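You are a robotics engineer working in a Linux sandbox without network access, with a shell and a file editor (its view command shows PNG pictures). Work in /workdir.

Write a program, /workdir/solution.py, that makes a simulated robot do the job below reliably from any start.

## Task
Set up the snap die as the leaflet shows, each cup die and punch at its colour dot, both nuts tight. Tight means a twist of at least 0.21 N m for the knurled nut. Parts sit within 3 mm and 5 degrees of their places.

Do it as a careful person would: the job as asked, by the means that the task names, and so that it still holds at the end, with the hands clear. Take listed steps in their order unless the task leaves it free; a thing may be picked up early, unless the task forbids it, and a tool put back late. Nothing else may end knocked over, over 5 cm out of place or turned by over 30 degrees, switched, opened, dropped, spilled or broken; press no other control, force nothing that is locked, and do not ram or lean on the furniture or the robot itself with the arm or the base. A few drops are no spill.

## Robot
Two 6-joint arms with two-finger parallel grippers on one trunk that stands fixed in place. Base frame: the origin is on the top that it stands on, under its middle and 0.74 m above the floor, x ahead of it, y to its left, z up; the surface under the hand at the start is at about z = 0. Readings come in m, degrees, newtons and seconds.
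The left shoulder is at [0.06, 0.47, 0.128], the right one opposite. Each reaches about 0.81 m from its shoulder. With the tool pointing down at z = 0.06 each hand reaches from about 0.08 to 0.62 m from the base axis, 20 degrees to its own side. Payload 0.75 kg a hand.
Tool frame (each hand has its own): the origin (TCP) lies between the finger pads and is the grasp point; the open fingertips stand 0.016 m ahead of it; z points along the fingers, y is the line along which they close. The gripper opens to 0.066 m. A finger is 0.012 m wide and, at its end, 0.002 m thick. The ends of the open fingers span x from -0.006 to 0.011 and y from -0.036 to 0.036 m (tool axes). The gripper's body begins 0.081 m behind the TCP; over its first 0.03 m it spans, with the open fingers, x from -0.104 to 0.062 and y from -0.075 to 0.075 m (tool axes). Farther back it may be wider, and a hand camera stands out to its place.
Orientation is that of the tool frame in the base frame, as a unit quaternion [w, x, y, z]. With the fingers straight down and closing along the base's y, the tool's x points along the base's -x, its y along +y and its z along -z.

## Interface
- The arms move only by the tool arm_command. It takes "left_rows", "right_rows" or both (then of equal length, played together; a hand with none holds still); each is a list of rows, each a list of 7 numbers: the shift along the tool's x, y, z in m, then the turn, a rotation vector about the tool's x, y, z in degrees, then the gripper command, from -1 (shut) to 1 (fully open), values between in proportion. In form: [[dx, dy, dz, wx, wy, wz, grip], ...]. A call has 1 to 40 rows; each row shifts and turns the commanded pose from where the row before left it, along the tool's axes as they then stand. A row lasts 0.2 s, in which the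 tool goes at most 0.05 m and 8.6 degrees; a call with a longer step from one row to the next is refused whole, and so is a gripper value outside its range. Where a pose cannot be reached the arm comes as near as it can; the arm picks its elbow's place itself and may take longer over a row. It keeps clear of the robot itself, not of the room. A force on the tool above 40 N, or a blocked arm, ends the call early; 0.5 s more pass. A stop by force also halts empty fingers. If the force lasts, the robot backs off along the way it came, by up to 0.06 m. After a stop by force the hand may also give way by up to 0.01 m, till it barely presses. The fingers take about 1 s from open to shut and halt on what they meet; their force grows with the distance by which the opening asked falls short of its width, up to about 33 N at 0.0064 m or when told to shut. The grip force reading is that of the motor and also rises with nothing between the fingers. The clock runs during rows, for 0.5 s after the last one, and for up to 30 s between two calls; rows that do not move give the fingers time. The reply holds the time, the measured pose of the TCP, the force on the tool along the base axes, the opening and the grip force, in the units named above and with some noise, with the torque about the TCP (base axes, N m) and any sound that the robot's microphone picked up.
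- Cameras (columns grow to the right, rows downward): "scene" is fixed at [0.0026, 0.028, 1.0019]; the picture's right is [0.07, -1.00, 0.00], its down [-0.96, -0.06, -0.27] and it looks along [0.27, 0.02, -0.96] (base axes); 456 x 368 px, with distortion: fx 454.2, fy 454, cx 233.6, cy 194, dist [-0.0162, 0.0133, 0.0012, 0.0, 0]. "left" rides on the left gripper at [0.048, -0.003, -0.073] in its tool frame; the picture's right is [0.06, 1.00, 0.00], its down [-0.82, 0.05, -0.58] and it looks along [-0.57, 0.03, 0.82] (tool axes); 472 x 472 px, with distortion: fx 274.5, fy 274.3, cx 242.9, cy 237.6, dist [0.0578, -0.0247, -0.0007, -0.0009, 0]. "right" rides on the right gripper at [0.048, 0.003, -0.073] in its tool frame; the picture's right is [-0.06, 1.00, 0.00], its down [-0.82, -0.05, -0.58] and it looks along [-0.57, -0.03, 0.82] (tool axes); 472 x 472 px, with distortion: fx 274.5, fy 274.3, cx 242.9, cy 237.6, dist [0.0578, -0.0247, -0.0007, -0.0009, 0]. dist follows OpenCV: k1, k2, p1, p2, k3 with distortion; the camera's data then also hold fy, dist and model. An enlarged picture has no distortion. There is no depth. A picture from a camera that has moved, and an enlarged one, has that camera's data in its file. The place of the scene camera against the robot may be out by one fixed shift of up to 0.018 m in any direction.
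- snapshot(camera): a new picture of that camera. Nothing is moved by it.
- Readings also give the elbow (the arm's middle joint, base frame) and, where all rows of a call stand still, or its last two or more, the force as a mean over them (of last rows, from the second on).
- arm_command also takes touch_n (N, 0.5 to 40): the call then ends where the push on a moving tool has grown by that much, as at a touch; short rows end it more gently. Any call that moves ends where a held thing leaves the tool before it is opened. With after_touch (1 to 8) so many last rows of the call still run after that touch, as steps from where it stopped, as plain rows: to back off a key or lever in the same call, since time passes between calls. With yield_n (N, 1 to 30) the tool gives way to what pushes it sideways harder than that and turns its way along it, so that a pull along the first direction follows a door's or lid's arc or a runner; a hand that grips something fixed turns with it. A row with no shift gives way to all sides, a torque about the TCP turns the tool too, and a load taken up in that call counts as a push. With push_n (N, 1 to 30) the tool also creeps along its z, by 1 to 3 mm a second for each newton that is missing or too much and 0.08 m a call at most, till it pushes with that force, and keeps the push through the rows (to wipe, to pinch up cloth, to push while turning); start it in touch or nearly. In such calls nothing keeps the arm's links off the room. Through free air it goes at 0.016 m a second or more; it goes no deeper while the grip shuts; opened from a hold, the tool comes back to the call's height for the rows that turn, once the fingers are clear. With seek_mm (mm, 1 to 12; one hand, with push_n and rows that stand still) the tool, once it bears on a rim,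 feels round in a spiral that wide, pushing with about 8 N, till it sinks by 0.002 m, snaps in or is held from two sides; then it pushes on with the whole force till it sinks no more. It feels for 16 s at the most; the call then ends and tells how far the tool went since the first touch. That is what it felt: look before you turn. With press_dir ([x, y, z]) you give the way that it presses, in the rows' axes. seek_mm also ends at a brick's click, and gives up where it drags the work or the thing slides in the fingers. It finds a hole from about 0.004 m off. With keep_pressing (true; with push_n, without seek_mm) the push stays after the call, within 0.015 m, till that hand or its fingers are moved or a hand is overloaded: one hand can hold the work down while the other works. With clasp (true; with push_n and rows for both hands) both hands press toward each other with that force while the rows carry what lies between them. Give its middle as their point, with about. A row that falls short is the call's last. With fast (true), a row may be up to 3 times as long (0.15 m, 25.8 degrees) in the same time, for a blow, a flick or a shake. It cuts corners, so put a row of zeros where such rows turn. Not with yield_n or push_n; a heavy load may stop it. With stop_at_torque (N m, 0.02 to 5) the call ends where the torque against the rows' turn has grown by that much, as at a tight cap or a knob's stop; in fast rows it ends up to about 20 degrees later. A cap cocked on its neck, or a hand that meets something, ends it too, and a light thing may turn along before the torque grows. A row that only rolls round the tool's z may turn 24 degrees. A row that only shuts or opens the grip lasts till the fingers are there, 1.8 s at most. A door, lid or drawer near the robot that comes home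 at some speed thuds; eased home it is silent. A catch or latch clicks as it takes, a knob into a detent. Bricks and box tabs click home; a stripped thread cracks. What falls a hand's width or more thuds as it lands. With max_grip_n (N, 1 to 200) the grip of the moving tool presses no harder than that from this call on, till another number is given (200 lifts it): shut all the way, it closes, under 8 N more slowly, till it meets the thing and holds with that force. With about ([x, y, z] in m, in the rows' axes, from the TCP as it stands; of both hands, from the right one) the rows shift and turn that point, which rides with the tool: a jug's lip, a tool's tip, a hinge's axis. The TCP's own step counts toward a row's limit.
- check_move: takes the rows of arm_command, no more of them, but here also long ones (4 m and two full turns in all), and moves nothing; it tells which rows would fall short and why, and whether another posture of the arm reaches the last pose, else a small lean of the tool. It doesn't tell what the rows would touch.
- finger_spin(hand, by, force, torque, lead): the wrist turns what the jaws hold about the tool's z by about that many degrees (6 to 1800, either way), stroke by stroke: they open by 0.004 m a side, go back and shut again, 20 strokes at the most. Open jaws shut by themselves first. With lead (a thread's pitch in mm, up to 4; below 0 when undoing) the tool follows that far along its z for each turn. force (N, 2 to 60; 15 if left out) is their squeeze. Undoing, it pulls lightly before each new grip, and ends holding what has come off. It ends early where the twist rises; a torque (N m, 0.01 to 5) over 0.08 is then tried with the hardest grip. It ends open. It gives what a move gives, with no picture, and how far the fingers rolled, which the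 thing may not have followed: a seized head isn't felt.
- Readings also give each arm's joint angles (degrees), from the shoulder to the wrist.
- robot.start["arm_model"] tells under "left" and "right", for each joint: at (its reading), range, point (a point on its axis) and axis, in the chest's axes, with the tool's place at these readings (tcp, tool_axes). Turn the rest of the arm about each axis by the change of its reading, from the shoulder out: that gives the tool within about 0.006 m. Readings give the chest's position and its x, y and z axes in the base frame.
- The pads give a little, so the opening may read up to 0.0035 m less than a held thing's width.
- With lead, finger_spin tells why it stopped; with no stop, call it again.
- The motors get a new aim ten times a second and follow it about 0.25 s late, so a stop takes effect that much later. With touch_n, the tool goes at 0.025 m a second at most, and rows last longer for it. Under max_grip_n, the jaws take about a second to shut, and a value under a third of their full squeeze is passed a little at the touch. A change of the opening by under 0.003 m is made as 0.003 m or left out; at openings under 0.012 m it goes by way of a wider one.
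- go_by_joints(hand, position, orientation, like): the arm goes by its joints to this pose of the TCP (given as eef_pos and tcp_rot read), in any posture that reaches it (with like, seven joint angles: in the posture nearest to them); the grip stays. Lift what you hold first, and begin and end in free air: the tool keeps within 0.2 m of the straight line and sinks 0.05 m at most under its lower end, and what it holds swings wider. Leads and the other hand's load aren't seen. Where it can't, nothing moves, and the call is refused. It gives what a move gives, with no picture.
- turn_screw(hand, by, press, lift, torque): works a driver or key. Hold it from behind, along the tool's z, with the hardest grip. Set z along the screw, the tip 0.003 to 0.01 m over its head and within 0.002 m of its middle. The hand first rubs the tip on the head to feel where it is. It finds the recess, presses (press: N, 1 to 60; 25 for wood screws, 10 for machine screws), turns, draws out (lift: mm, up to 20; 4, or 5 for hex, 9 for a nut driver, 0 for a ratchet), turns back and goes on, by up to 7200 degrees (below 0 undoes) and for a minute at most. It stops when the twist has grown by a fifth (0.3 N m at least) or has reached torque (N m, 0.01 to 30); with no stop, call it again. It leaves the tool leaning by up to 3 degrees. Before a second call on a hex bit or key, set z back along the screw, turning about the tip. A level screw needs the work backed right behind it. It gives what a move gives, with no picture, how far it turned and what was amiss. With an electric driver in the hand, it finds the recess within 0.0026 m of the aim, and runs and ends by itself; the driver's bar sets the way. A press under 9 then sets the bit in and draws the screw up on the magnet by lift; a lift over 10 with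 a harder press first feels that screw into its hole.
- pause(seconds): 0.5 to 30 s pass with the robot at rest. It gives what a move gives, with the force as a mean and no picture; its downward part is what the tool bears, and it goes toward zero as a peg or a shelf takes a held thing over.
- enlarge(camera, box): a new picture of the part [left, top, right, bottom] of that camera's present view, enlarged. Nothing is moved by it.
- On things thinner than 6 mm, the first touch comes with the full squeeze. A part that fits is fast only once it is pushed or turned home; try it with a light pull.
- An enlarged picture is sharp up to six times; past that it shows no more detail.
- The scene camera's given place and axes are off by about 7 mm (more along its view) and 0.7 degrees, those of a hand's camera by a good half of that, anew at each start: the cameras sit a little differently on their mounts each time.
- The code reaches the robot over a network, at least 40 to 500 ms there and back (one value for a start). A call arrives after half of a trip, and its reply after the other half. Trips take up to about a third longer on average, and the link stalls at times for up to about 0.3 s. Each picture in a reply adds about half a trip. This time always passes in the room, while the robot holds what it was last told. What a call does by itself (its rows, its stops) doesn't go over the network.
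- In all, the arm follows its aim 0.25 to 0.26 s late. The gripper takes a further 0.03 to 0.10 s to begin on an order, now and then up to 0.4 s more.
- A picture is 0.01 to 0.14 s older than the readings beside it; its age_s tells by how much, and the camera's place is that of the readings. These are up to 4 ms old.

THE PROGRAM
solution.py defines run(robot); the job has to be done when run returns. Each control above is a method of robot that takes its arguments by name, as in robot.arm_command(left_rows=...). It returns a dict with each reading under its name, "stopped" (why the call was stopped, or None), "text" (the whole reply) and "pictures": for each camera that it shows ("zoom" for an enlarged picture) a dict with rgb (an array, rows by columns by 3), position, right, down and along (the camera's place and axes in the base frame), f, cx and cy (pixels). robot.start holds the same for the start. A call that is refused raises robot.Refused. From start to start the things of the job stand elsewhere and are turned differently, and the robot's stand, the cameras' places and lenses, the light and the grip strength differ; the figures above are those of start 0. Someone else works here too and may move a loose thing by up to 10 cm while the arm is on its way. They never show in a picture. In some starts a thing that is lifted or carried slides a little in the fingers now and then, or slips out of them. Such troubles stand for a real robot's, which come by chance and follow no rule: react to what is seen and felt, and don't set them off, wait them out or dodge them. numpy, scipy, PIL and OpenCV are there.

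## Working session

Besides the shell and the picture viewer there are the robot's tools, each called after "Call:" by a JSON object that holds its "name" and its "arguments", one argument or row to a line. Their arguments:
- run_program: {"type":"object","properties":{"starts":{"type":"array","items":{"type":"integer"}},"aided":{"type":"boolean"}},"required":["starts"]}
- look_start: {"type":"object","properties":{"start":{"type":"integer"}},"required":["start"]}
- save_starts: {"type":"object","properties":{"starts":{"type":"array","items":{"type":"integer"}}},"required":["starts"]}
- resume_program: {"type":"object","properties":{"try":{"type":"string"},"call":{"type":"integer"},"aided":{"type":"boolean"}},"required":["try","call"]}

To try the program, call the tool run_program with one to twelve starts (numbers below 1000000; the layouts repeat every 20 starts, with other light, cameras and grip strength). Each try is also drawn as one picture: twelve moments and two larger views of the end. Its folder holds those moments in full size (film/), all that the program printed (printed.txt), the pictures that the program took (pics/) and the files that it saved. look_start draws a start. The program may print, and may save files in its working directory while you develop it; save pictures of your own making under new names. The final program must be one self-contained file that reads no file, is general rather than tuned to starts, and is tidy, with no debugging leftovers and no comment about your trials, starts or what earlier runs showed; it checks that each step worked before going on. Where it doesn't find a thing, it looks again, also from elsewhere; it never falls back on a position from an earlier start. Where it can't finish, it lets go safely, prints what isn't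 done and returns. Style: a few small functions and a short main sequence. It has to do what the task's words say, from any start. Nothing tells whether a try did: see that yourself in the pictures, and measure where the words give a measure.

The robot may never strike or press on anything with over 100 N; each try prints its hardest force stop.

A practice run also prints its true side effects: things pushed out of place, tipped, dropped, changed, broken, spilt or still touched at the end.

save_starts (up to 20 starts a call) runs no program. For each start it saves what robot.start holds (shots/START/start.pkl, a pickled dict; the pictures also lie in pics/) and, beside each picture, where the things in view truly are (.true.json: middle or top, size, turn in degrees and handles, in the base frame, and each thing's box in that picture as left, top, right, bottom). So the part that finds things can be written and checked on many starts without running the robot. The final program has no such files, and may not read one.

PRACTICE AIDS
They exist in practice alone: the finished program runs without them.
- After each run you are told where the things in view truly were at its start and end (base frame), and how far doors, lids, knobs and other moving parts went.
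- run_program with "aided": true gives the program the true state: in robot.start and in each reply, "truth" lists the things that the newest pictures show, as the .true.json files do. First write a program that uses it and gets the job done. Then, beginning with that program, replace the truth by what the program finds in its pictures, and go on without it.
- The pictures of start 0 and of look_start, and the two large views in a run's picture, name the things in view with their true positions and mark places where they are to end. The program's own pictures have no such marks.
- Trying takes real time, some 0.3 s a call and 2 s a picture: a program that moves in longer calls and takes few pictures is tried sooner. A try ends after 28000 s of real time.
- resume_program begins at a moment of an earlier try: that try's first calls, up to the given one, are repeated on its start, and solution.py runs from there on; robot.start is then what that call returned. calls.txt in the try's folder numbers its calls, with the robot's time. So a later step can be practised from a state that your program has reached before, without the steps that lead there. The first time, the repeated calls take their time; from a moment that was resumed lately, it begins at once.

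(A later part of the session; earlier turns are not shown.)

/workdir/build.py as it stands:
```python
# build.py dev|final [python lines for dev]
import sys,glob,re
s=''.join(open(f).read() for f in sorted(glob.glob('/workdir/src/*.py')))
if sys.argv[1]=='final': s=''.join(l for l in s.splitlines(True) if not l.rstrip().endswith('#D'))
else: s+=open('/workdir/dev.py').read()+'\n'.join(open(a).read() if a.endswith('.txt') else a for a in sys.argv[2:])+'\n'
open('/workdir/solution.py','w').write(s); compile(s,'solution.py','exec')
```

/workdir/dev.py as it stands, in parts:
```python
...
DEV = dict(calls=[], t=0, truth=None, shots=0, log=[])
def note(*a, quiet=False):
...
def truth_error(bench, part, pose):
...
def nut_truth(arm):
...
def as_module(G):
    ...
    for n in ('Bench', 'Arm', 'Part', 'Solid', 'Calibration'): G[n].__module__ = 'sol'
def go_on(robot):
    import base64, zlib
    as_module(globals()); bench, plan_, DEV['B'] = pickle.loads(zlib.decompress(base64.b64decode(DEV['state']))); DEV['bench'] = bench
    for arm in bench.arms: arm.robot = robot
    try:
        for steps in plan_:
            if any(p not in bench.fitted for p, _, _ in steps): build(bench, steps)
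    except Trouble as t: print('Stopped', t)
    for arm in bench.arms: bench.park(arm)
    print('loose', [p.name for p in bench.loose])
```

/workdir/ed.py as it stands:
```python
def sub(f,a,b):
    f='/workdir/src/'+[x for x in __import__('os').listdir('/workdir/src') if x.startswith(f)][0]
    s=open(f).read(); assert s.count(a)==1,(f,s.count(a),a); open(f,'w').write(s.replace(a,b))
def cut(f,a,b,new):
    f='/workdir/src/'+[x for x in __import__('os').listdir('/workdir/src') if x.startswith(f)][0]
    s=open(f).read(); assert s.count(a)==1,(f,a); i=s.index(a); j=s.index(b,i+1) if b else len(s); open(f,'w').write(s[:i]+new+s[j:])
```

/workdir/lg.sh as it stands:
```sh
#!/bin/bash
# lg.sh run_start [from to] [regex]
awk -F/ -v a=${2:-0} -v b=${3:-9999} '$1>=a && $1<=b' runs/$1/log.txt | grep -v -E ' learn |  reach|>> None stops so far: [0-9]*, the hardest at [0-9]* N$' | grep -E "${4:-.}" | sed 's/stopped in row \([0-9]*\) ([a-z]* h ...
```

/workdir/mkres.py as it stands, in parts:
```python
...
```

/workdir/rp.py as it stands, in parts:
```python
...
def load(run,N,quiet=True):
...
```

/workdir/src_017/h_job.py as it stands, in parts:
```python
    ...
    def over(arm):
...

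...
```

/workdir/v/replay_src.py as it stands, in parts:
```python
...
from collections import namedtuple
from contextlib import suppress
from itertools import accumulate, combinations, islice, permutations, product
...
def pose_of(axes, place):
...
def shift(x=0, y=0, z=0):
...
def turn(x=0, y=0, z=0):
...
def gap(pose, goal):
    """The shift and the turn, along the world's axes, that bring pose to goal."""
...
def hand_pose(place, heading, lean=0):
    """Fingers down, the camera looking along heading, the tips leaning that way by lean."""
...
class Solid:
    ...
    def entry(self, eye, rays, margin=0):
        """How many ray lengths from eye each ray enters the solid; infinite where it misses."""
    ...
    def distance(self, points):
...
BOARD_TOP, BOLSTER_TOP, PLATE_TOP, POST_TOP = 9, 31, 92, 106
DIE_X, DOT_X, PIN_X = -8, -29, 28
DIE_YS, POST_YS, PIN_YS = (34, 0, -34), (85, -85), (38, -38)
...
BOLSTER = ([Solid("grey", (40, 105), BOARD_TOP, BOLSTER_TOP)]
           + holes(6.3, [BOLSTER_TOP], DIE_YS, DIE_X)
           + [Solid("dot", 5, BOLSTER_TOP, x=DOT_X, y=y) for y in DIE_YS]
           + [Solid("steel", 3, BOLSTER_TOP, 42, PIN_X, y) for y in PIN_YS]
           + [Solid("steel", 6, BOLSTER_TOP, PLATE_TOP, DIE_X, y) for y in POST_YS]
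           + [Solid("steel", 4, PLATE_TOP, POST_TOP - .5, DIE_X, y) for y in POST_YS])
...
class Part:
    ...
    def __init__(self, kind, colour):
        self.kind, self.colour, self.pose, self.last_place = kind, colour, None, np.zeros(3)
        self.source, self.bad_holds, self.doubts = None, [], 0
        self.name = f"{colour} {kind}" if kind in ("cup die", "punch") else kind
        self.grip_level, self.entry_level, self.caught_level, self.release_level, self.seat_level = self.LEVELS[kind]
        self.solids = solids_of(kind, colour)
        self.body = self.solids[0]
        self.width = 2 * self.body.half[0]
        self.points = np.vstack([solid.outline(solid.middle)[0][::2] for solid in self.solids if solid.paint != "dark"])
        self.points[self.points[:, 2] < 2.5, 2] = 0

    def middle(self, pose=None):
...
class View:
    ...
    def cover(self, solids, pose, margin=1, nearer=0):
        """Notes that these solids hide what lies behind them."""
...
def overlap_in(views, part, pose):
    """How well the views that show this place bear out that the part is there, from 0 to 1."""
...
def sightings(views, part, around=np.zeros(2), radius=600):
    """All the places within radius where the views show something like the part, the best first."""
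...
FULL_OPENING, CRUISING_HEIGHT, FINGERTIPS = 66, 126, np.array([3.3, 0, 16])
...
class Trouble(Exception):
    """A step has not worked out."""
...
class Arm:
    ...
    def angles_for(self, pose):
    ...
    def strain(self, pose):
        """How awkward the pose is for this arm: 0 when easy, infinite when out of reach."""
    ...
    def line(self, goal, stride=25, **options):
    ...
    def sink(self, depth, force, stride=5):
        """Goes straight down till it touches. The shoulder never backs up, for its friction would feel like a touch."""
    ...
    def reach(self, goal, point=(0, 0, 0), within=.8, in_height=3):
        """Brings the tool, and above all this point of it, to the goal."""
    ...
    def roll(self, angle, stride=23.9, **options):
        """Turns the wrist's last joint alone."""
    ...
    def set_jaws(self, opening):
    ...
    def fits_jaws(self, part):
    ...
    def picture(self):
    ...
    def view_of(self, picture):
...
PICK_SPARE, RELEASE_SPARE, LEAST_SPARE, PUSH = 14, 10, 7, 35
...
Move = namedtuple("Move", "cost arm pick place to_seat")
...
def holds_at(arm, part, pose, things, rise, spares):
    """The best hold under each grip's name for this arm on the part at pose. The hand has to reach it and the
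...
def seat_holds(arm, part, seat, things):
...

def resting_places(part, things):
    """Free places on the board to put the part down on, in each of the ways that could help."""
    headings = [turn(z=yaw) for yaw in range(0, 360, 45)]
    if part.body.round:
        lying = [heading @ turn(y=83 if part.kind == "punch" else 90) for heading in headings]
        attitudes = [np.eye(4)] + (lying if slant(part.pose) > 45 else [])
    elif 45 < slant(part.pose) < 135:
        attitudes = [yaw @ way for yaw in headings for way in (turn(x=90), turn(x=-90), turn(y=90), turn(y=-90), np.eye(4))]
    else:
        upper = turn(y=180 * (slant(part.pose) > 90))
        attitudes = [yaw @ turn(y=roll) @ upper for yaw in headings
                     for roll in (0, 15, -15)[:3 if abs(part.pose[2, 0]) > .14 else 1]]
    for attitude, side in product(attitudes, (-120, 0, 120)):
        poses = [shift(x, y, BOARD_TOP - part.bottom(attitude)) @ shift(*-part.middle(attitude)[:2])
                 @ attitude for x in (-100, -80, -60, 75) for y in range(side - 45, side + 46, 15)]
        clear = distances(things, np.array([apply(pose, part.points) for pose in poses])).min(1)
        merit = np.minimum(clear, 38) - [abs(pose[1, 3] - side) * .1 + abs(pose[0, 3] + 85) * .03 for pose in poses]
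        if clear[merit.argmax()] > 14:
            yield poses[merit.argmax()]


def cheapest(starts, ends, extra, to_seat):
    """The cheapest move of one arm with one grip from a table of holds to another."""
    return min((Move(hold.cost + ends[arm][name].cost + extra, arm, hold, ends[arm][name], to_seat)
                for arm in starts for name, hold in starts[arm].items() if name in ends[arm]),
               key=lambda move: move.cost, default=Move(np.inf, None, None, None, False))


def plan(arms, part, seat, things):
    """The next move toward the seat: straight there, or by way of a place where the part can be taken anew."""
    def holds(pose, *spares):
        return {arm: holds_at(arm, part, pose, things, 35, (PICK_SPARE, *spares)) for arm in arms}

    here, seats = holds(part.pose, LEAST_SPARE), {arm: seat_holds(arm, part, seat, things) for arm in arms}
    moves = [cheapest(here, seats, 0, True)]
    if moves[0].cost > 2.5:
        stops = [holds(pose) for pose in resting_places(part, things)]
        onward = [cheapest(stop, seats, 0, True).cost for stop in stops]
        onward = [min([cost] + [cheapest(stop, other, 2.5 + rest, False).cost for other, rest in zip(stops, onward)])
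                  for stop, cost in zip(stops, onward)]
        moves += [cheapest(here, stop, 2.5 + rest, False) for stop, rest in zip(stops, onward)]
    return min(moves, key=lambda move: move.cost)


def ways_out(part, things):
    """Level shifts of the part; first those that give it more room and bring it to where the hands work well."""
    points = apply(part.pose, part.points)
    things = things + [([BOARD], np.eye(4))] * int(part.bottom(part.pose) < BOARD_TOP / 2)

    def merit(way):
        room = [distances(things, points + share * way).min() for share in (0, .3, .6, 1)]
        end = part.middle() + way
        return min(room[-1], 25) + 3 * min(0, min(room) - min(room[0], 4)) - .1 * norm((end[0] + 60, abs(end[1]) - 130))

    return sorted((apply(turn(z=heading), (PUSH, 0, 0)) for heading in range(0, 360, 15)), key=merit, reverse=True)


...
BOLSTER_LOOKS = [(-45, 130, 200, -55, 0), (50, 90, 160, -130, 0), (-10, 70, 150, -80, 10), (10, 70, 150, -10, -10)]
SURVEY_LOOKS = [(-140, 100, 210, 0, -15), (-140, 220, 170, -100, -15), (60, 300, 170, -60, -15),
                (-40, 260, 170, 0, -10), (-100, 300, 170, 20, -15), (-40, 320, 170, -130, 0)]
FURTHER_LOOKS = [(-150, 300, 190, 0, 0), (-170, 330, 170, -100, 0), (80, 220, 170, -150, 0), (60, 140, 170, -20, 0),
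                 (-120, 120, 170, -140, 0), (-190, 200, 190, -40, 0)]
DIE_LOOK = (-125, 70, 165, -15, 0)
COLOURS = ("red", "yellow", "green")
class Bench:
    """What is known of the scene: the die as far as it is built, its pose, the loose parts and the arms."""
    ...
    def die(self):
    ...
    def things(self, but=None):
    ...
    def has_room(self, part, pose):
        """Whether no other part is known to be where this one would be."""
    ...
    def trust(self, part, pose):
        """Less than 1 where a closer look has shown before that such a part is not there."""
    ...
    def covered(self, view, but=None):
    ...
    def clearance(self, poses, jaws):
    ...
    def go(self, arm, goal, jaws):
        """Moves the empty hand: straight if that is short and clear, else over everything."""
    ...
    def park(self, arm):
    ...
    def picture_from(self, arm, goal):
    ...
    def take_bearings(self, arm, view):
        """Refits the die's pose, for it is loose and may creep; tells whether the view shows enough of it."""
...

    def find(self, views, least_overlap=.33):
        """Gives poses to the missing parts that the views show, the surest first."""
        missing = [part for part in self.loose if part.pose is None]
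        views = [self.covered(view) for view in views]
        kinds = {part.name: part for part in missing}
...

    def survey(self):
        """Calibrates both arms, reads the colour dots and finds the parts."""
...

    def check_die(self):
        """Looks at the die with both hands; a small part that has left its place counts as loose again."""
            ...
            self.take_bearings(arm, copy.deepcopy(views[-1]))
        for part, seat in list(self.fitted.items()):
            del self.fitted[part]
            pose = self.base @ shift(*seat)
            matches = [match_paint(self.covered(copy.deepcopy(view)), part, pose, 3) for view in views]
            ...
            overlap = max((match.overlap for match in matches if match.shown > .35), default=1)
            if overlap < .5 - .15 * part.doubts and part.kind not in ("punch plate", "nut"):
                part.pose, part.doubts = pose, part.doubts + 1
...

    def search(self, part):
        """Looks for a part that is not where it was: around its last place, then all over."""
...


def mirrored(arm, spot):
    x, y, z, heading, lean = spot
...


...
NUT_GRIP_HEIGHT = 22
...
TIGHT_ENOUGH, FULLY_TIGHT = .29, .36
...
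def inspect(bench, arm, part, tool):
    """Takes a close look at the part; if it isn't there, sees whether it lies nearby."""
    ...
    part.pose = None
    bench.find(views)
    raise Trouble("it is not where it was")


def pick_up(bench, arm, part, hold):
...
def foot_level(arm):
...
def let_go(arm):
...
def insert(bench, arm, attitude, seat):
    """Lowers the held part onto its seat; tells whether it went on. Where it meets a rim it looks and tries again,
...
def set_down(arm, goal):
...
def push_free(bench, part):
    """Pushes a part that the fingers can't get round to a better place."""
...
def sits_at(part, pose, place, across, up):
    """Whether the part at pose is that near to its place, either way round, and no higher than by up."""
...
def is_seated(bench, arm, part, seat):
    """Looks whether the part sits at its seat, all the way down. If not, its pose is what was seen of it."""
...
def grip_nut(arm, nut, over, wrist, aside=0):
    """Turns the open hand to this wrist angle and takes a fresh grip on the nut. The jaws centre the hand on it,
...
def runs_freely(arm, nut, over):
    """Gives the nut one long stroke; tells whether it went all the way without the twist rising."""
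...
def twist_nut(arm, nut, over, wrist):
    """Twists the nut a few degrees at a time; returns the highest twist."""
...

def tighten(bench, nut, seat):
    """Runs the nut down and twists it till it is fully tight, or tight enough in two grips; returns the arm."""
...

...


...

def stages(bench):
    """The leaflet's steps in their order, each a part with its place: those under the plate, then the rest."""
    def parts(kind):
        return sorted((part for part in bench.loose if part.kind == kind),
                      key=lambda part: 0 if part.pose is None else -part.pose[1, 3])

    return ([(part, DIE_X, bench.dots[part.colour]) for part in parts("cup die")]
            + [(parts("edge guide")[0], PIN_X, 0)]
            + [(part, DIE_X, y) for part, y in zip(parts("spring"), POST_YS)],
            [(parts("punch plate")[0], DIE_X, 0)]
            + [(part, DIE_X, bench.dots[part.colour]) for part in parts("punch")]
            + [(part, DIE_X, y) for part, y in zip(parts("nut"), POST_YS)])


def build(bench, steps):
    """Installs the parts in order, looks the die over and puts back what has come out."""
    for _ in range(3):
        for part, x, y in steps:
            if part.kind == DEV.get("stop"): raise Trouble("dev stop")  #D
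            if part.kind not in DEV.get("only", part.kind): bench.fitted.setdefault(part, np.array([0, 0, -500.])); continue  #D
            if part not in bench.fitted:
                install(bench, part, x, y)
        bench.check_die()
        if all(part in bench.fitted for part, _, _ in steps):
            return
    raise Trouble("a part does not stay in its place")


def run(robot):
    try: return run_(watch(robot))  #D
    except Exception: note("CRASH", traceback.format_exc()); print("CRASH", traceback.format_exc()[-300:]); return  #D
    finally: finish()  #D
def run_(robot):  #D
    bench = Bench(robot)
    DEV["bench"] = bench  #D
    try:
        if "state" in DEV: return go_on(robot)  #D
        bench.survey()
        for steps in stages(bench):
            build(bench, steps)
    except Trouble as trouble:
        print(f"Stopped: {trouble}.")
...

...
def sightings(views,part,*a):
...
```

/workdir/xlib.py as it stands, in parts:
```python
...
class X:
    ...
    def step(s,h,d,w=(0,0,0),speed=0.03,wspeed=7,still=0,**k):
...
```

```bash
cd /workdir; python - <<'E'
import glob,re
R=[]
for f in sorted(glob.glob('runs/0[23][0-9]_*/log.txt')):
    if int(f[5:8])<27 or '1008' in f: continue
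    L=open(f).read().split('\n'); first=None
    for i,l in enumerate(L):
        m=re.match(r'(\d+)/\d+ find (.*) (\d\.\d\d) ',l)
        if not m: continue
        if first is None: first=m[1]
        if m[1]==first and int(first)<60: continue
        nxt=[x for x in L[i+1:] if ' inspect ' in x][:3]; 
        ok=[x for x in L[i+1:] if ' move ' in x or ('TROUBLE' in x and x.split('/')[0]!=m[1])][:1]
        R.append((m[3],f[5:-8],m[1],m[2],'ok' if ok and 'move' in ok[0] else 'FAIL'))
R.sort(); print(len(R))
for r in R:
    if float(r[0])<.6 or r[4]!='ok': print(*r)
E
grep -h ' check .*cup' runs/0[23][0-9]_*/log.txt | python -c "
import sys,re
R=[]
for l in sys.stdin:
    m=re.match(r'(\d+)/\d+ check (\w+) cup die \[(\S+) (\S+)\] \[(\S+) (\S+)\] (.*)',l)
    if m: R.append((max([float(m[i]) for i in (3,5) if float(m[i+1])>35],default=100),l.strip()))
R.sort(); print(len(R))
for r in R[:14]: print(r[1])"
```

```text
43
0.36 028_start134 126 yellow cup die FAIL
0.36 028_start134 148 yellow cup die ok
0.37 027_start96 183 yellow cup die FAIL
0.38 027_start96 200 yellow cup die ok
0.38 027_start98 254 yellow punch FAIL
0.38 028_start134 207 yellow cup die ok
0.39 027_start96 177 yellow cup die FAIL
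0.40 027_start96 128 yellow cup die FAIL
0.40 028_start128 229 edge guide FAIL
0.41 027_start96 188 yellow cup die FAIL
0.43 028_start134 130 yellow cup die FAIL
0.48 027_start96 119 yellow cup die FAIL
0.50 027_start96 138 yellow cup die FAIL
0.50 037_start213 84 yellow cup die ok
0.51 035_start140 97 red cup die ok
0.53 027_start100 303 red punch ok
0.55 028_start111 47 green cup die ok
0.55 028_start134 142 yellow cup die FAIL
0.58 027_start98 261 yellow punch ok
0.65 028_start134 126 nut FAIL
466
207/483 check green cup die [0.0 96.1] [0.0 100.0] E(-0.9 -33.7 -0.2) t0:0
226/556 check green cup die [0.0 100.0] [0.0 100.0] E(0.4 -33.9 0.2) t0:0
226/556 check red cup die [0.0 100.0] [0.0 100.0] E(-7.4 16.1 -7.8) t0:90
476/1069 check yellow cup die [0.0 100.0] [0.0 100.0] E(0.9 34.0 -0.3) t0:0
596/1338 check yellow cup die [0.0 100.0] [0.0 100.0] E(-7.4 -22.4 -8.6) t0:90
725/1946 check green cup die [23.4 100.0] [6.3 100.0] E(-3.7 4.0 -6.9) t0:40
207/483 check red cup die [26.0 100.0] [18.7 100.0] E(-6.5 3.3 -8.2) t0:90
596/1338 check red cup die [34.7 100.0] [15.0 98.7] E(-8.7 11.5 -8.6) t0:90
472/1063 check red cup die [35.5 100.0] [18.0 100.0] E(-5.7 7.4 -9.7) t0:2
476/1069 check red cup die [37.6 100.0] [26.5 100.0] E(-1.9 -0.0 -5.3) t0:18
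596/1338 check green cup die [56.1 100.0] [60.3 100.0] E(-0.1 -0.4 6.4) t0:0
226/556 check yellow cup die [61.3 100.0] [59.2 100.0] E(0.5 0.1 0.2) t0:0
531/1328 check yellow cup die [72.2 100.0] [72.2 100.0] E(0.5 -0.0 -0.7) t0:0
477/1019 check green cup die [72.7 100.0] [65.7 100.0] E(0.4 0.0 -0.4) t0:0
```

```bash
cd /workdir; grep -h ' check ' runs/0[23][0-9]_*/log.txt | grep -v 'cup die' | python -c "
import sys,re,collections
R=collections.defaultdict(list)
for l in sys.stdin:
    m=re.match(r'(\d+)/\d+ check (.*) \[(\S+) (\S+)\] \[(\S+) (\S+)\] (.*)',l)
    if m and m[2] not in ('nut','punch plate'): R[m[2]].append((max([float(m[i]) for i in (3,5) if float(m[i+1])>35],default=100),l.strip()))
for k,v in R.items():
    v.sort(); print(k,len(v))
    for r in v[:4]: print('  ',r[1])"
```

```text
edge guide 156
   233/727 check edge guide [75.2 100.0] [40.6 100.0] E(-1.6 -0.4 -0.8) t0:0
   242/757 check edge guide [75.5 100.0] [61.1 100.0] E(-0.8 -0.1 0.4) t0:0
   207/536 check edge guide [63.6 100.0] [76.0 100.0] E(-0.6 0.3 0.2) t0:0
   181/426 check edge guide [66.2 100.0] [76.2 100.0] E(-1.3 0.9 0.0) t0:0
spring 312
   427/940 check spring [62.2 32.3] [59.2 60.2] E(-0.1 -0.3 0.6) t0:0
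   444/1146 check spring [24.1 8.5] [59.2 59.4] E(-0.2 -0.1 0.8) t0:0
   569/1344 check spring [0.0 0.0] [60.3 55.1] E(-1.0 0.0 0.5) t0:0
   505/1266 check spring [60.4 63.4] [0.0 0.0] E(1.3 -0.3 1.3) t0:0
yellow punch 81
   531/1328 check yellow punch [47.1 100.0] [49.1 100.0] E(0.5 1.0 -1.2) t0:0
   522/1294 check yellow punch [49.8 100.0] [46.7 100.0] E(0.6 1.0 -1.1) t0:0
   541/1366 check yellow punch [48.4 100.0] [49.8 100.0] E(0.5 0.8 -1.4) t0:0
   472/1063 check yellow punch [40.7 100.0] [53.3 100.0] E(-0.7 -0.6 0.8) t0:0
green punch 81
   522/1294 check green punch [68.5 100.0] [77.6 100.0] E(1.7 0.0 -1.1) t0:0
   531/1328 check green punch [79.1 100.0] [69.0 100.0] E(1.3 -0.0 -1.2) t0:0
   541/1366 check green punch [80.0 100.0] [69.0 100.0] E(1.3 -0.2 -1.4) t0:0
   463/1055 check green punch [48.3 100.0] [80.7 100.0] E(0.1 0.4 -0.9) t0:0
red punch 81
   505/1266 check red punch [80.4 100.0] [79.6 100.0] E(0.4 -0.3 -0.2) t0:0
   481/1230 check red punch [80.7 100.0] [80.7 100.0] E(-0.2 -0.2 -0.8) t0:0
   427/940 check red punch [81.6 100.0] [79.6 100.0] E(-0.1 -0.3 -0.9) t0:0
   438/938 check red punch [81.4 100.0] [81.8 100.0] E(0.5 0.3 -1.2) t0:0
```

```bash
cd /workdir; python - <<'E'
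from ed import *
sub('a','from contextlib import suppress','from contextlib import contextmanager, suppress')
# --- planning
sub('f','def resting_places(part, things):','def resting_places(part, things, sides=(-120, 0, 120)):')
sub('f','product(attitudes, (-120, 0, 120))','product(attitudes, sides)')
cut('f','def plan(arms','def ways_out','''def pick_holds(arms, part, pose, things, *spares):
    return {arm: holds_at(arm, part, pose, things, 35, (PICK_SPARE, *spares)) for arm in arms}


def plan(arms, part, seat, things):
    """The next move toward the seat: straight there, or by way of a place where the part can be taken anew."""
    here = pick_holds(arms, part, part.pose, things, LEAST_SPARE)
    seats = {arm: seat_holds(arm, part, seat, things) for arm in arms}
    moves = [cheapest(here, seats, 0, True)]
    if moves[0].cost > 2.5:
        stops = [pick_holds(arms, part, pose, things) for pose in resting_places(part, things)]
        onward = [cheapest(stop, seats, 0, True).cost for stop in stops]
        onward = [min([cost] + [cheapest(stop, other, 2.5 + rest, False).cost for other, rest in zip(stops, onward)])
                  for stop, cost in zip(stops, onward)]
        moves += [cheapest(here, stop, 2.5 + rest, False) for stop, rest in zip(stops, onward)]
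    return best_move(moves)


def plan_aside(arms, part, things):
    """The easiest move to a free place; small parts go to the sides and leave the middle to the plate."""
    here = pick_holds(arms, part, part.pose, things, LEAST_SPARE)
    places = resting_places(part, things, (-200, 200) if part.body.round else (-60, 0, 60))
    return best_move(cheapest(here, pick_holds(arms, part, pose, things), 0, False) for pose in places)


''')
cut('f','def cheapest(','def pick_holds','''def best_move(moves):
    return min(moves, key=lambda move: move.cost, default=Move(np.inf, None, None, None, False))


def cheapest(starts, ends, extra, to_seat):
    """The cheapest move of one arm with one grip from a table of holds to another."""
    return best_move(Move(hold.cost + ends[arm][name].cost + extra, arm, hold, ends[arm][name], to_seat)
                     for arm in starts for name, hold in starts[arm].items() if name in ends[arm])


''')
# --- finding
cut('g','    def find(self','    def survey','''    def find(self, views, least=.33, favour=()):
        """Gives poses to the missing parts that the views show, the surest first; favour weighs some names up."""
        missing = [part for part in self.loose if part.pose is None]
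        views = [self.covered(view) for view in views]
        kinds = {part.name: part for part in missing}
        found = [(score * self.trust(part, pose) * dict(favour).get(name, 1), pose, name)
                 for name, part in kinds.items() for score, _, pose in sightings(views, part)]
        for score, pose, name in sorted(found, key=lambda entry: -entry[0]):
            part = next((part for part in missing if part.name == name and part.pose is None), None)
            if part and score > max(least, .33) and self.has_room(part, pose) and overlap_in(views, part, pose) > least:
                part.pose = pose
                for view in views:
                    view.cover(part.solids, pose, 2, 30)
                note("find", name, score, truth_error(self, part, pose), quiet=True)  #D

''')
cut('g','    def search(self','def mirrored','''    def look_near(self, arm, place):
        """Views of the place from up to three sides."""
        poses = [shift(*place[:2], 170) @ turn(z=heading) @ shift(x=-back) @ hand_pose((0, 0, 0), 0, -10)
                 for heading, back in product((0, -70, 70, 140, -140), (10, 60))]
        poses = [pose for pose in poses if arm.strain(pose) < 1.5 and self.clearance([pose], FULL_OPENING) > 8]
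        return [arm.view_of(self.picture_from(arm, pose)) for pose in sorted(poses, key=arm.strain)[:6:2]]

    def search(self, part):
        """Looks for a missing part around its last place, then all over. It may have been taken for another
        of its colour, so these are all sorted out anew, with growing favour for the missing one."""
        arms, pictures = sorted(self.arms, key=lambda arm: arm in self.parked), []
        if part.last_place is not None:
            for arm in sorted(arms, key=lambda arm: -arm.sign * part.last_place[1]):
                if part.pose is None:
                    self.find(self.look_near(arm, part.last_place), .45)
        for spots, least, favour in SEARCH_ROUNDS:
            if part.pose is None:
                pictures += [(arm, self.picture_from(arm, mirrored(arm, spot))) for arm, spot in product(arms, spots)]
                for other in self.loose:
                    other.pose = None if other.colour == part.colour else other.pose
                self.find([arm.view_of(picture) for arm, picture in pictures], least, {part.name: favour})
        if part.pose is None:
            raise Trouble(f"the {part.name} was not found")


''')
sub('g','DIE_LOOK = (','''# Each round of a search: where to look from, the least overlap that will do, the favour for the missing part.
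SEARCH_ROUNDS = [(SURVEY_LOOKS + BOLSTER_LOOKS[:2], .45, 1.15), (FURTHER_LOOKS + BOLSTER_LOOKS[2:], .33, 1.3), ([], .1, 1.5)]
DIE_LOOK = (''')
sub('a','kind, colour, None, np.zeros(3)','kind, colour, None, None')
sub('g','''        for part, seat in list(self.fitted.items()):
            del self.fitted[part]
''','''        captive = {"punch plate", "nut"} | {"spring" for part in self.fitted if part.kind == "punch plate"}
        for part, seat in [entry for entry in self.fitted.items() if entry[0].kind not in captive]:
            del self.fitted[part]
''')
sub('g',' and part.kind not in ("punch plate", "nut"):',':')
sub('h','    bench.find(views)\n    raise','    bench.find(views, .45)\n    raise')
# --- job
cut('h','def tighten(','def stages','''@contextmanager
def hand_over(bench, nut, seat):
    """Has an open hand round the nut on its post, and clear of it afterwards; gives the arm and that pose."""
    def pose_for(arm):
        pose = bench.base @ hand_pose(np.add(seat, (0, 0, NUT_GRIP_HEIGHT)), 0)
        return pose @ turn(z=-arm.angles_for(pose)[5])

    arm = min(bench.arms, key=lambda arm: arm.strain(pose_for(arm)))
    bench.go(arm, shift(z=25) @ pose_for(arm), nut.width + PICK_SPARE)
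    bench.take_bearings(arm, arm.view_of(arm.picture()))
    arm.reach(pose_for(arm), within=1.1, in_height=2)
    try:
        yield arm, pose_for(arm)
    finally:
        arm.set_jaws(nut.width + PICK_SPARE)
        arm.line(shift(z=30) @ arm.pose(), 15)


def tighten(bench, nut, seat):
    """Runs the nut down and twists it till it is fully tight, or tight enough in two grips; returns the arm."""
    proofs = 0
    with hand_over(bench, nut, seat) as (arm, over):
        for count in range(15):
            if proofs or not runs_freely(arm, nut, over):
                twist = twist_nut(arm, nut, over, (-60, 20)[count % 2])
                proofs += (twist > TIGHT_ENOUGH) + (twist >= FULLY_TIGHT)
            if proofs >= 2:
                return arm
    raise Trouble("it did not get tight")


def unscrew(bench, nut, seat):
    """Undoes the nut till it lies loose on its post, and sees that it has risen."""
    with hand_over(bench, nut, seat) as (arm, over):
        for _ in range(10):
            grip_nut(arm, nut, over, 150)
            arm.roll(-300)
            note("undo", arm.angles[5], gap(arm.pose(), over)[:3], arm.opening, arm.twist, nut_truth(arm))  #D
    nut.doubts = 0
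    if is_seated(bench, arm, nut, seat) or nut.pose is None:
        nut.pose = bench.base @ shift(*seat)
        raise Trouble("it did not come loose")


def carry(bench, part, move, seat=None):
    """Makes the move; returns the arm if that has put the part on its seat."""
    arm = move.arm
    if not arm:
        push_free(bench, part)
        raise Trouble("the fingers could not get at it")
    note("move", arm.side, move.to_seat, move.cost, move.pick.tool[:3, 3], move.pick.tool[2, :3], move.place.tool[:3, 3], move.place.tool[2, :3])  #D
    goal = pose_of((move.place.tool @ inv(move.pick.tool) @ move.pick.pose)[:3, :3], move.place.pose[:3, 3])
    pick_up(bench, arm, part, move.pick)
    if not move.to_seat:
        return set_down(arm, goal)
    if not insert(bench, arm, inv(bench.base) @ goal, seat):
        raise Trouble("it did not go in")
    let_go(arm)
    return arm


def look_before(bench, part, move):
    """Inspects the part with the arm that is to make the move; returns that arm."""
    arm = move.arm or bench.arms[int(part.middle()[1] < 0)]
    inspect(bench, arm, part, move.pick.tool if move.arm else hand_pose(part.middle() + (0, 0, 20), -60 * arm.sign))
    return arm


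def put_on(bench, part, seat):
    """Looks at the part and does the next thing that it needs; tells whether it sits right now."""
    place = bench.base @ shift(*seat)
    arm = look_before(bench, part, plan(bench.arms, part, place, bench.things(part)))
    if not sits_at(part, part.pose, place, 3.5, 12 if part.kind == "nut" else 2.5):
        arm = carry(bench, part, plan(bench.arms, part, place, bench.things(part)), seat)
    if arm and part.kind == "nut":
        arm = tighten(bench, part, seat)
    if arm and not is_seated(bench, arm, part, seat):
        raise Trouble("it does not sit right")
    return arm is not None


def take_off(bench, part, seat):
    """Looks at the part and, if it is on the die, puts it aside; tells whether it is off."""
    look_before(bench, part, plan_aside(bench.arms, part, bench.things(part)))
    if BOLSTER[0].distance(part.middle() * (1, 1, 0) + (0, 0, BOLSTER_TOP)) > 10:
        return True
    if part.kind == "nut" and sits_at(part, part.pose, bench.base @ shift(*seat), 3.5, 12):
        unscrew(bench, part, seat)
    carry(bench, part, plan_aside(bench.arms, part, bench.things(part)))
    return True


def free_hands(bench, place):
    """After a trouble: puts what a hand still holds back where it came from, and notes where a part was lost.
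    One that was lost right over its place is first looked for there."""
    for arm, tries in product(bench.arms, range(4)):
        part = arm.held
        if part and not arm.fits_jaws(part):
            part.last_place, arm.held = arm.pose()[:3, 3], None
            part.pose = place if norm(gap(arm.pose(), place)[:2]) < 20 else None
        elif part and tries < 3:
            with suppress(Trouble):
                set_down(arm, part.source)
        elif part:
            arm.sink(foot_level(arm), 12)
            let_go(arm)


def persist(step, bench, part, seat):
    """Repeats the step till it tells that it is done, finding the part again where a trouble has lost it."""
    for _ in range(12):
        if part.pose is None:
            bench.search(part)
        try:
            part.last_place = part.middle()
            note("==", step.__name__, part.name, part.last_place)  #D
            if step(bench, part, seat):
                return
        except Trouble as trouble:
            print(f"{part.name}: {trouble}")
            note("TROUBLE", trouble)  #D
            free_hands(bench, bench.base @ shift(*seat))
    raise Trouble(f"the {part.name} could not be moved as needed")


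''')
cut('h','def stages(','def run(','''def stages(bench):
    """The leaflet's steps in their order, each a part with its seat: those under the plate, then the rest."""
    def steps(kind, x, ys=None):
        parts = sorted((part for part in bench.loose if part.kind == kind),
                       key=lambda part: 0 if part.pose is None else -part.pose[1, 3])
        return [(part, np.array([x, y, part.seat_level], float))
                for part, y in zip(parts, ys or [bench.dots[part.colour] for part in parts])]

    return (steps("cup die", DIE_X) + steps("edge guide", PIN_X, [0]) + steps("spring", DIE_X, POST_YS),
            steps("punch plate", DIE_X, [0]) + steps("punch", DIE_X) + steps("nut", DIE_X, POST_YS))


def build(bench, steps):
    """Fits the parts in order, looks the die over and puts back those that have come out."""
    for _ in range(3):
        for part, seat in steps:
            if part.kind == DEV.get("stop"): raise Trouble("dev stop")  #D
            if part not in bench.fitted:
                persist(put_on, bench, part, seat)
                bench.loose.remove(part)
                bench.fitted[part] = seat
        bench.check_die()
        if all(part in bench.fitted for part, _ in steps):
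            return
    raise Trouble("a part does not stay in its place")


def strip(bench, steps):
    """Takes these parts off the die again, the last one first."""
    for part, seat in steps[::-1]:
        part.pose = bench.base @ shift(*bench.fitted.pop(part))
        bench.loose.append(part)
        persist(take_off, bench, part, seat)


def set_up(bench, under, over):
    """Builds the die. If a part under the plate has been jolted out meanwhile, what lies over it comes off again."""
    for again in (True, True, False):
        build(bench, under)
        build(bench, over)
        if not (bench.loose and again):
            return
        strip(bench, over)


''')
sub('h','''        for steps in stages(bench):
            build(bench, steps)
''','''        set_up(bench, *stages(bench))
''')
E
python - <<'E'
s=open('/workdir/dev.py').read()
i=s.index('def go_on')
s=s[:i]+'''def go_on(robot):
    import base64, zlib
    as_module(globals()); bench, plan_, DEV['B'] = pickle.loads(zlib.decompress(base64.b64decode(DEV['state']))); DEV['bench'] = bench
    plan_ = [[(s[0], np.array([s[1], s[2], s[0].seat_level], float)) if len(s) == 3 else s for s in steps] for steps in plan_]
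    for arm in bench.arms: arm.robot = robot
    try:
        if bench.fitted.get(plan_[1][0][0]) is not None:
            build(bench, plan_[1])
            if bench.loose or DEV.get('strip'): strip(bench, plan_[1]); set_up(bench, *plan_)
        else: set_up(bench, *plan_)
    except Trouble as t: print('Stopped', t)
    for arm in bench.arms: bench.park(arm)
    print('loose', [p.name for p in bench.loose])
'''
open('/workdir/dev.py','w').write(s)
E
python build.py dev; grep -n "last_place" src/*.py | cut -c1-140
```

```text
src/a_shapes.py:219:        self.kind, self.colour, self.pose, self.last_place = kind, colour, None, None
src/g_bench.py:193:        if part.last_place is not None:
src/g_bench.py:194:            for arm in sorted(arms, key=lambda arm: -arm.sign * part.last_place[1]):
src/g_bench.py:196:                    self.find(self.look_near(arm, part.last_place), .45)
src/h_job.py:349:            part.last_place, arm.held = arm.pose()[:3, 3], None
src/h_job.py:365:            part.last_place = part.middle()
src/h_job.py:366:            note("==", step.__name__, part.name, part.last_place)  #D
```

```bash
cd /workdir; W=120 ./lg.sh 039_start1015 463 473 'seated|die' | grep -v check | head -5; (python mkres.py src_038 039_start1015 468 > o1 2>&1 &) ; cat > t54.py <<'E'
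import rp,sys,time,numpy as np
src=rp.source
rp.source=lambda extra='': src('''
_f=Bench.find
def _find(self,views,*a): DEV['views']=copy.deepcopy(views); _f(self,views,*a)
Bench.find=_find
''')
G=rp.load('runs/039_start1008',42); b=G['bench']; G['NOTES'].clear(); t=time.time()
for p in b.loose:
    if p.colour=='yellow': p.pose=None
G['_f'](b,G['DEV']['views'],.45,{'yellow cup die':1.15})
for n in G['NOTES']: print(n)
print(time.time()-t)
E
python t54.py; sleep 240; cat o1
```

```text
467/1049 die 0.63 103.26 [0.1 0.2 0.7 0 0 0.2]
467/1049 seated 0.76 0.11 [-0.3 -0.2 0.4 0.2 -0.5 0] E(0.5 0.2 0.7) t0:0
469/1053 die 0.61 253.99 [0.1 0.1 0.8 0 0 -0.1]
472/1063 die 0.56 207.09 [0.3 -0.6 1.8 0 0 0]
('find', 'edge guide', np.float64(0.9721264304046661), 'E(1.0 1.0 -3.5) t85:90')
('find', 'nut', np.float64(0.8789197033080602), 'E(0.1 -0.4 5.6) t178:0')
('find', 'yellow cup die', np.float64(0.852714138966212), 'E(0.1 1.1 -1.3) t179:180')
('find', 'nut', np.float64(0.657941945213332), 'E(2.2 0.3 -1.6) t3:0')
21.286665678024292
nut: it slipped out of the fingers
468 []
```

```bash
cd /workdir && ls && wc -l src/*.py && ls runs | tail -12
```

```text
T5.pkl
__pycache__
aim.py
build.py
cal.pkl
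data
dev.py
dl.py
dv.py
e2.py
e3.py
e4.py
e5.py
ed.py
efit.py
exp1.txt
exp_rel.py
final_038.py
fr.pkl
g1.py
g2.py
g3.py
g3.txt
g4.py
g5.py
g6.py
hsv.pkl
jolt.py
lg.sh
mem.py
mkds.py
mkih.py
mkres.py
mktr.py
mont.py
o1
o2
pc.py
pics
prof
replay.py
rp.py
runs
sh.py
shots
show.py
solution.py
src
src_017
src_023
src_027
src_028
src_029pre
src_035
src_037
src_038
st.py
start0
state_035_start156_439.txt
state_039_start1015_468.txt
t1.py
t10.py
t11.py
t12.py
t13.py
t14.py
t15.py
t16.py
t17.py
t18.py
t19.py
t2.py
t20.py
t21.py
t22.py
t3.py
t30.py
t31.py
t32.py
t33.py
t34.py
t35.py
t36.py
t37.py
t38.py
t39.py
t4.py
t40.py
t41.py
t42.py
t43.py
t44.py
t45.py
t46.py
t47.py
t48.py
t49.py
t5.py
t50.py
t51.py
t52.py
t53.py
t54.py
t6.py
t7.py
t8.py
t9.py
th.py
th2.py
tr.py
truth.pkl
u1.py
u10.py
u11.py
u12.py
u13.py
u14.py
u15.py
u16.py
u17.py
u2.py
u3.py
u4.py
u5.py
u6.py
u7.py
u8.py
u9.py
v
x1.py
x2.py
xlib.py
  254 src/a_shapes.py
  219 src/b_view.py
   79 src/c_model.py
  185 src/d_find.py
  216 src/e_arm.py
  153 src/f_plan.py
  211 src/g_bench.py
  436 src/h_job.py
 1753 total
038_start1015
038_start1023
038_start1037
038_start1039
039_start1008
039_start1009
039_start1014
039_start1015
039_start1037
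039_start228
039_start234
039_start248
```

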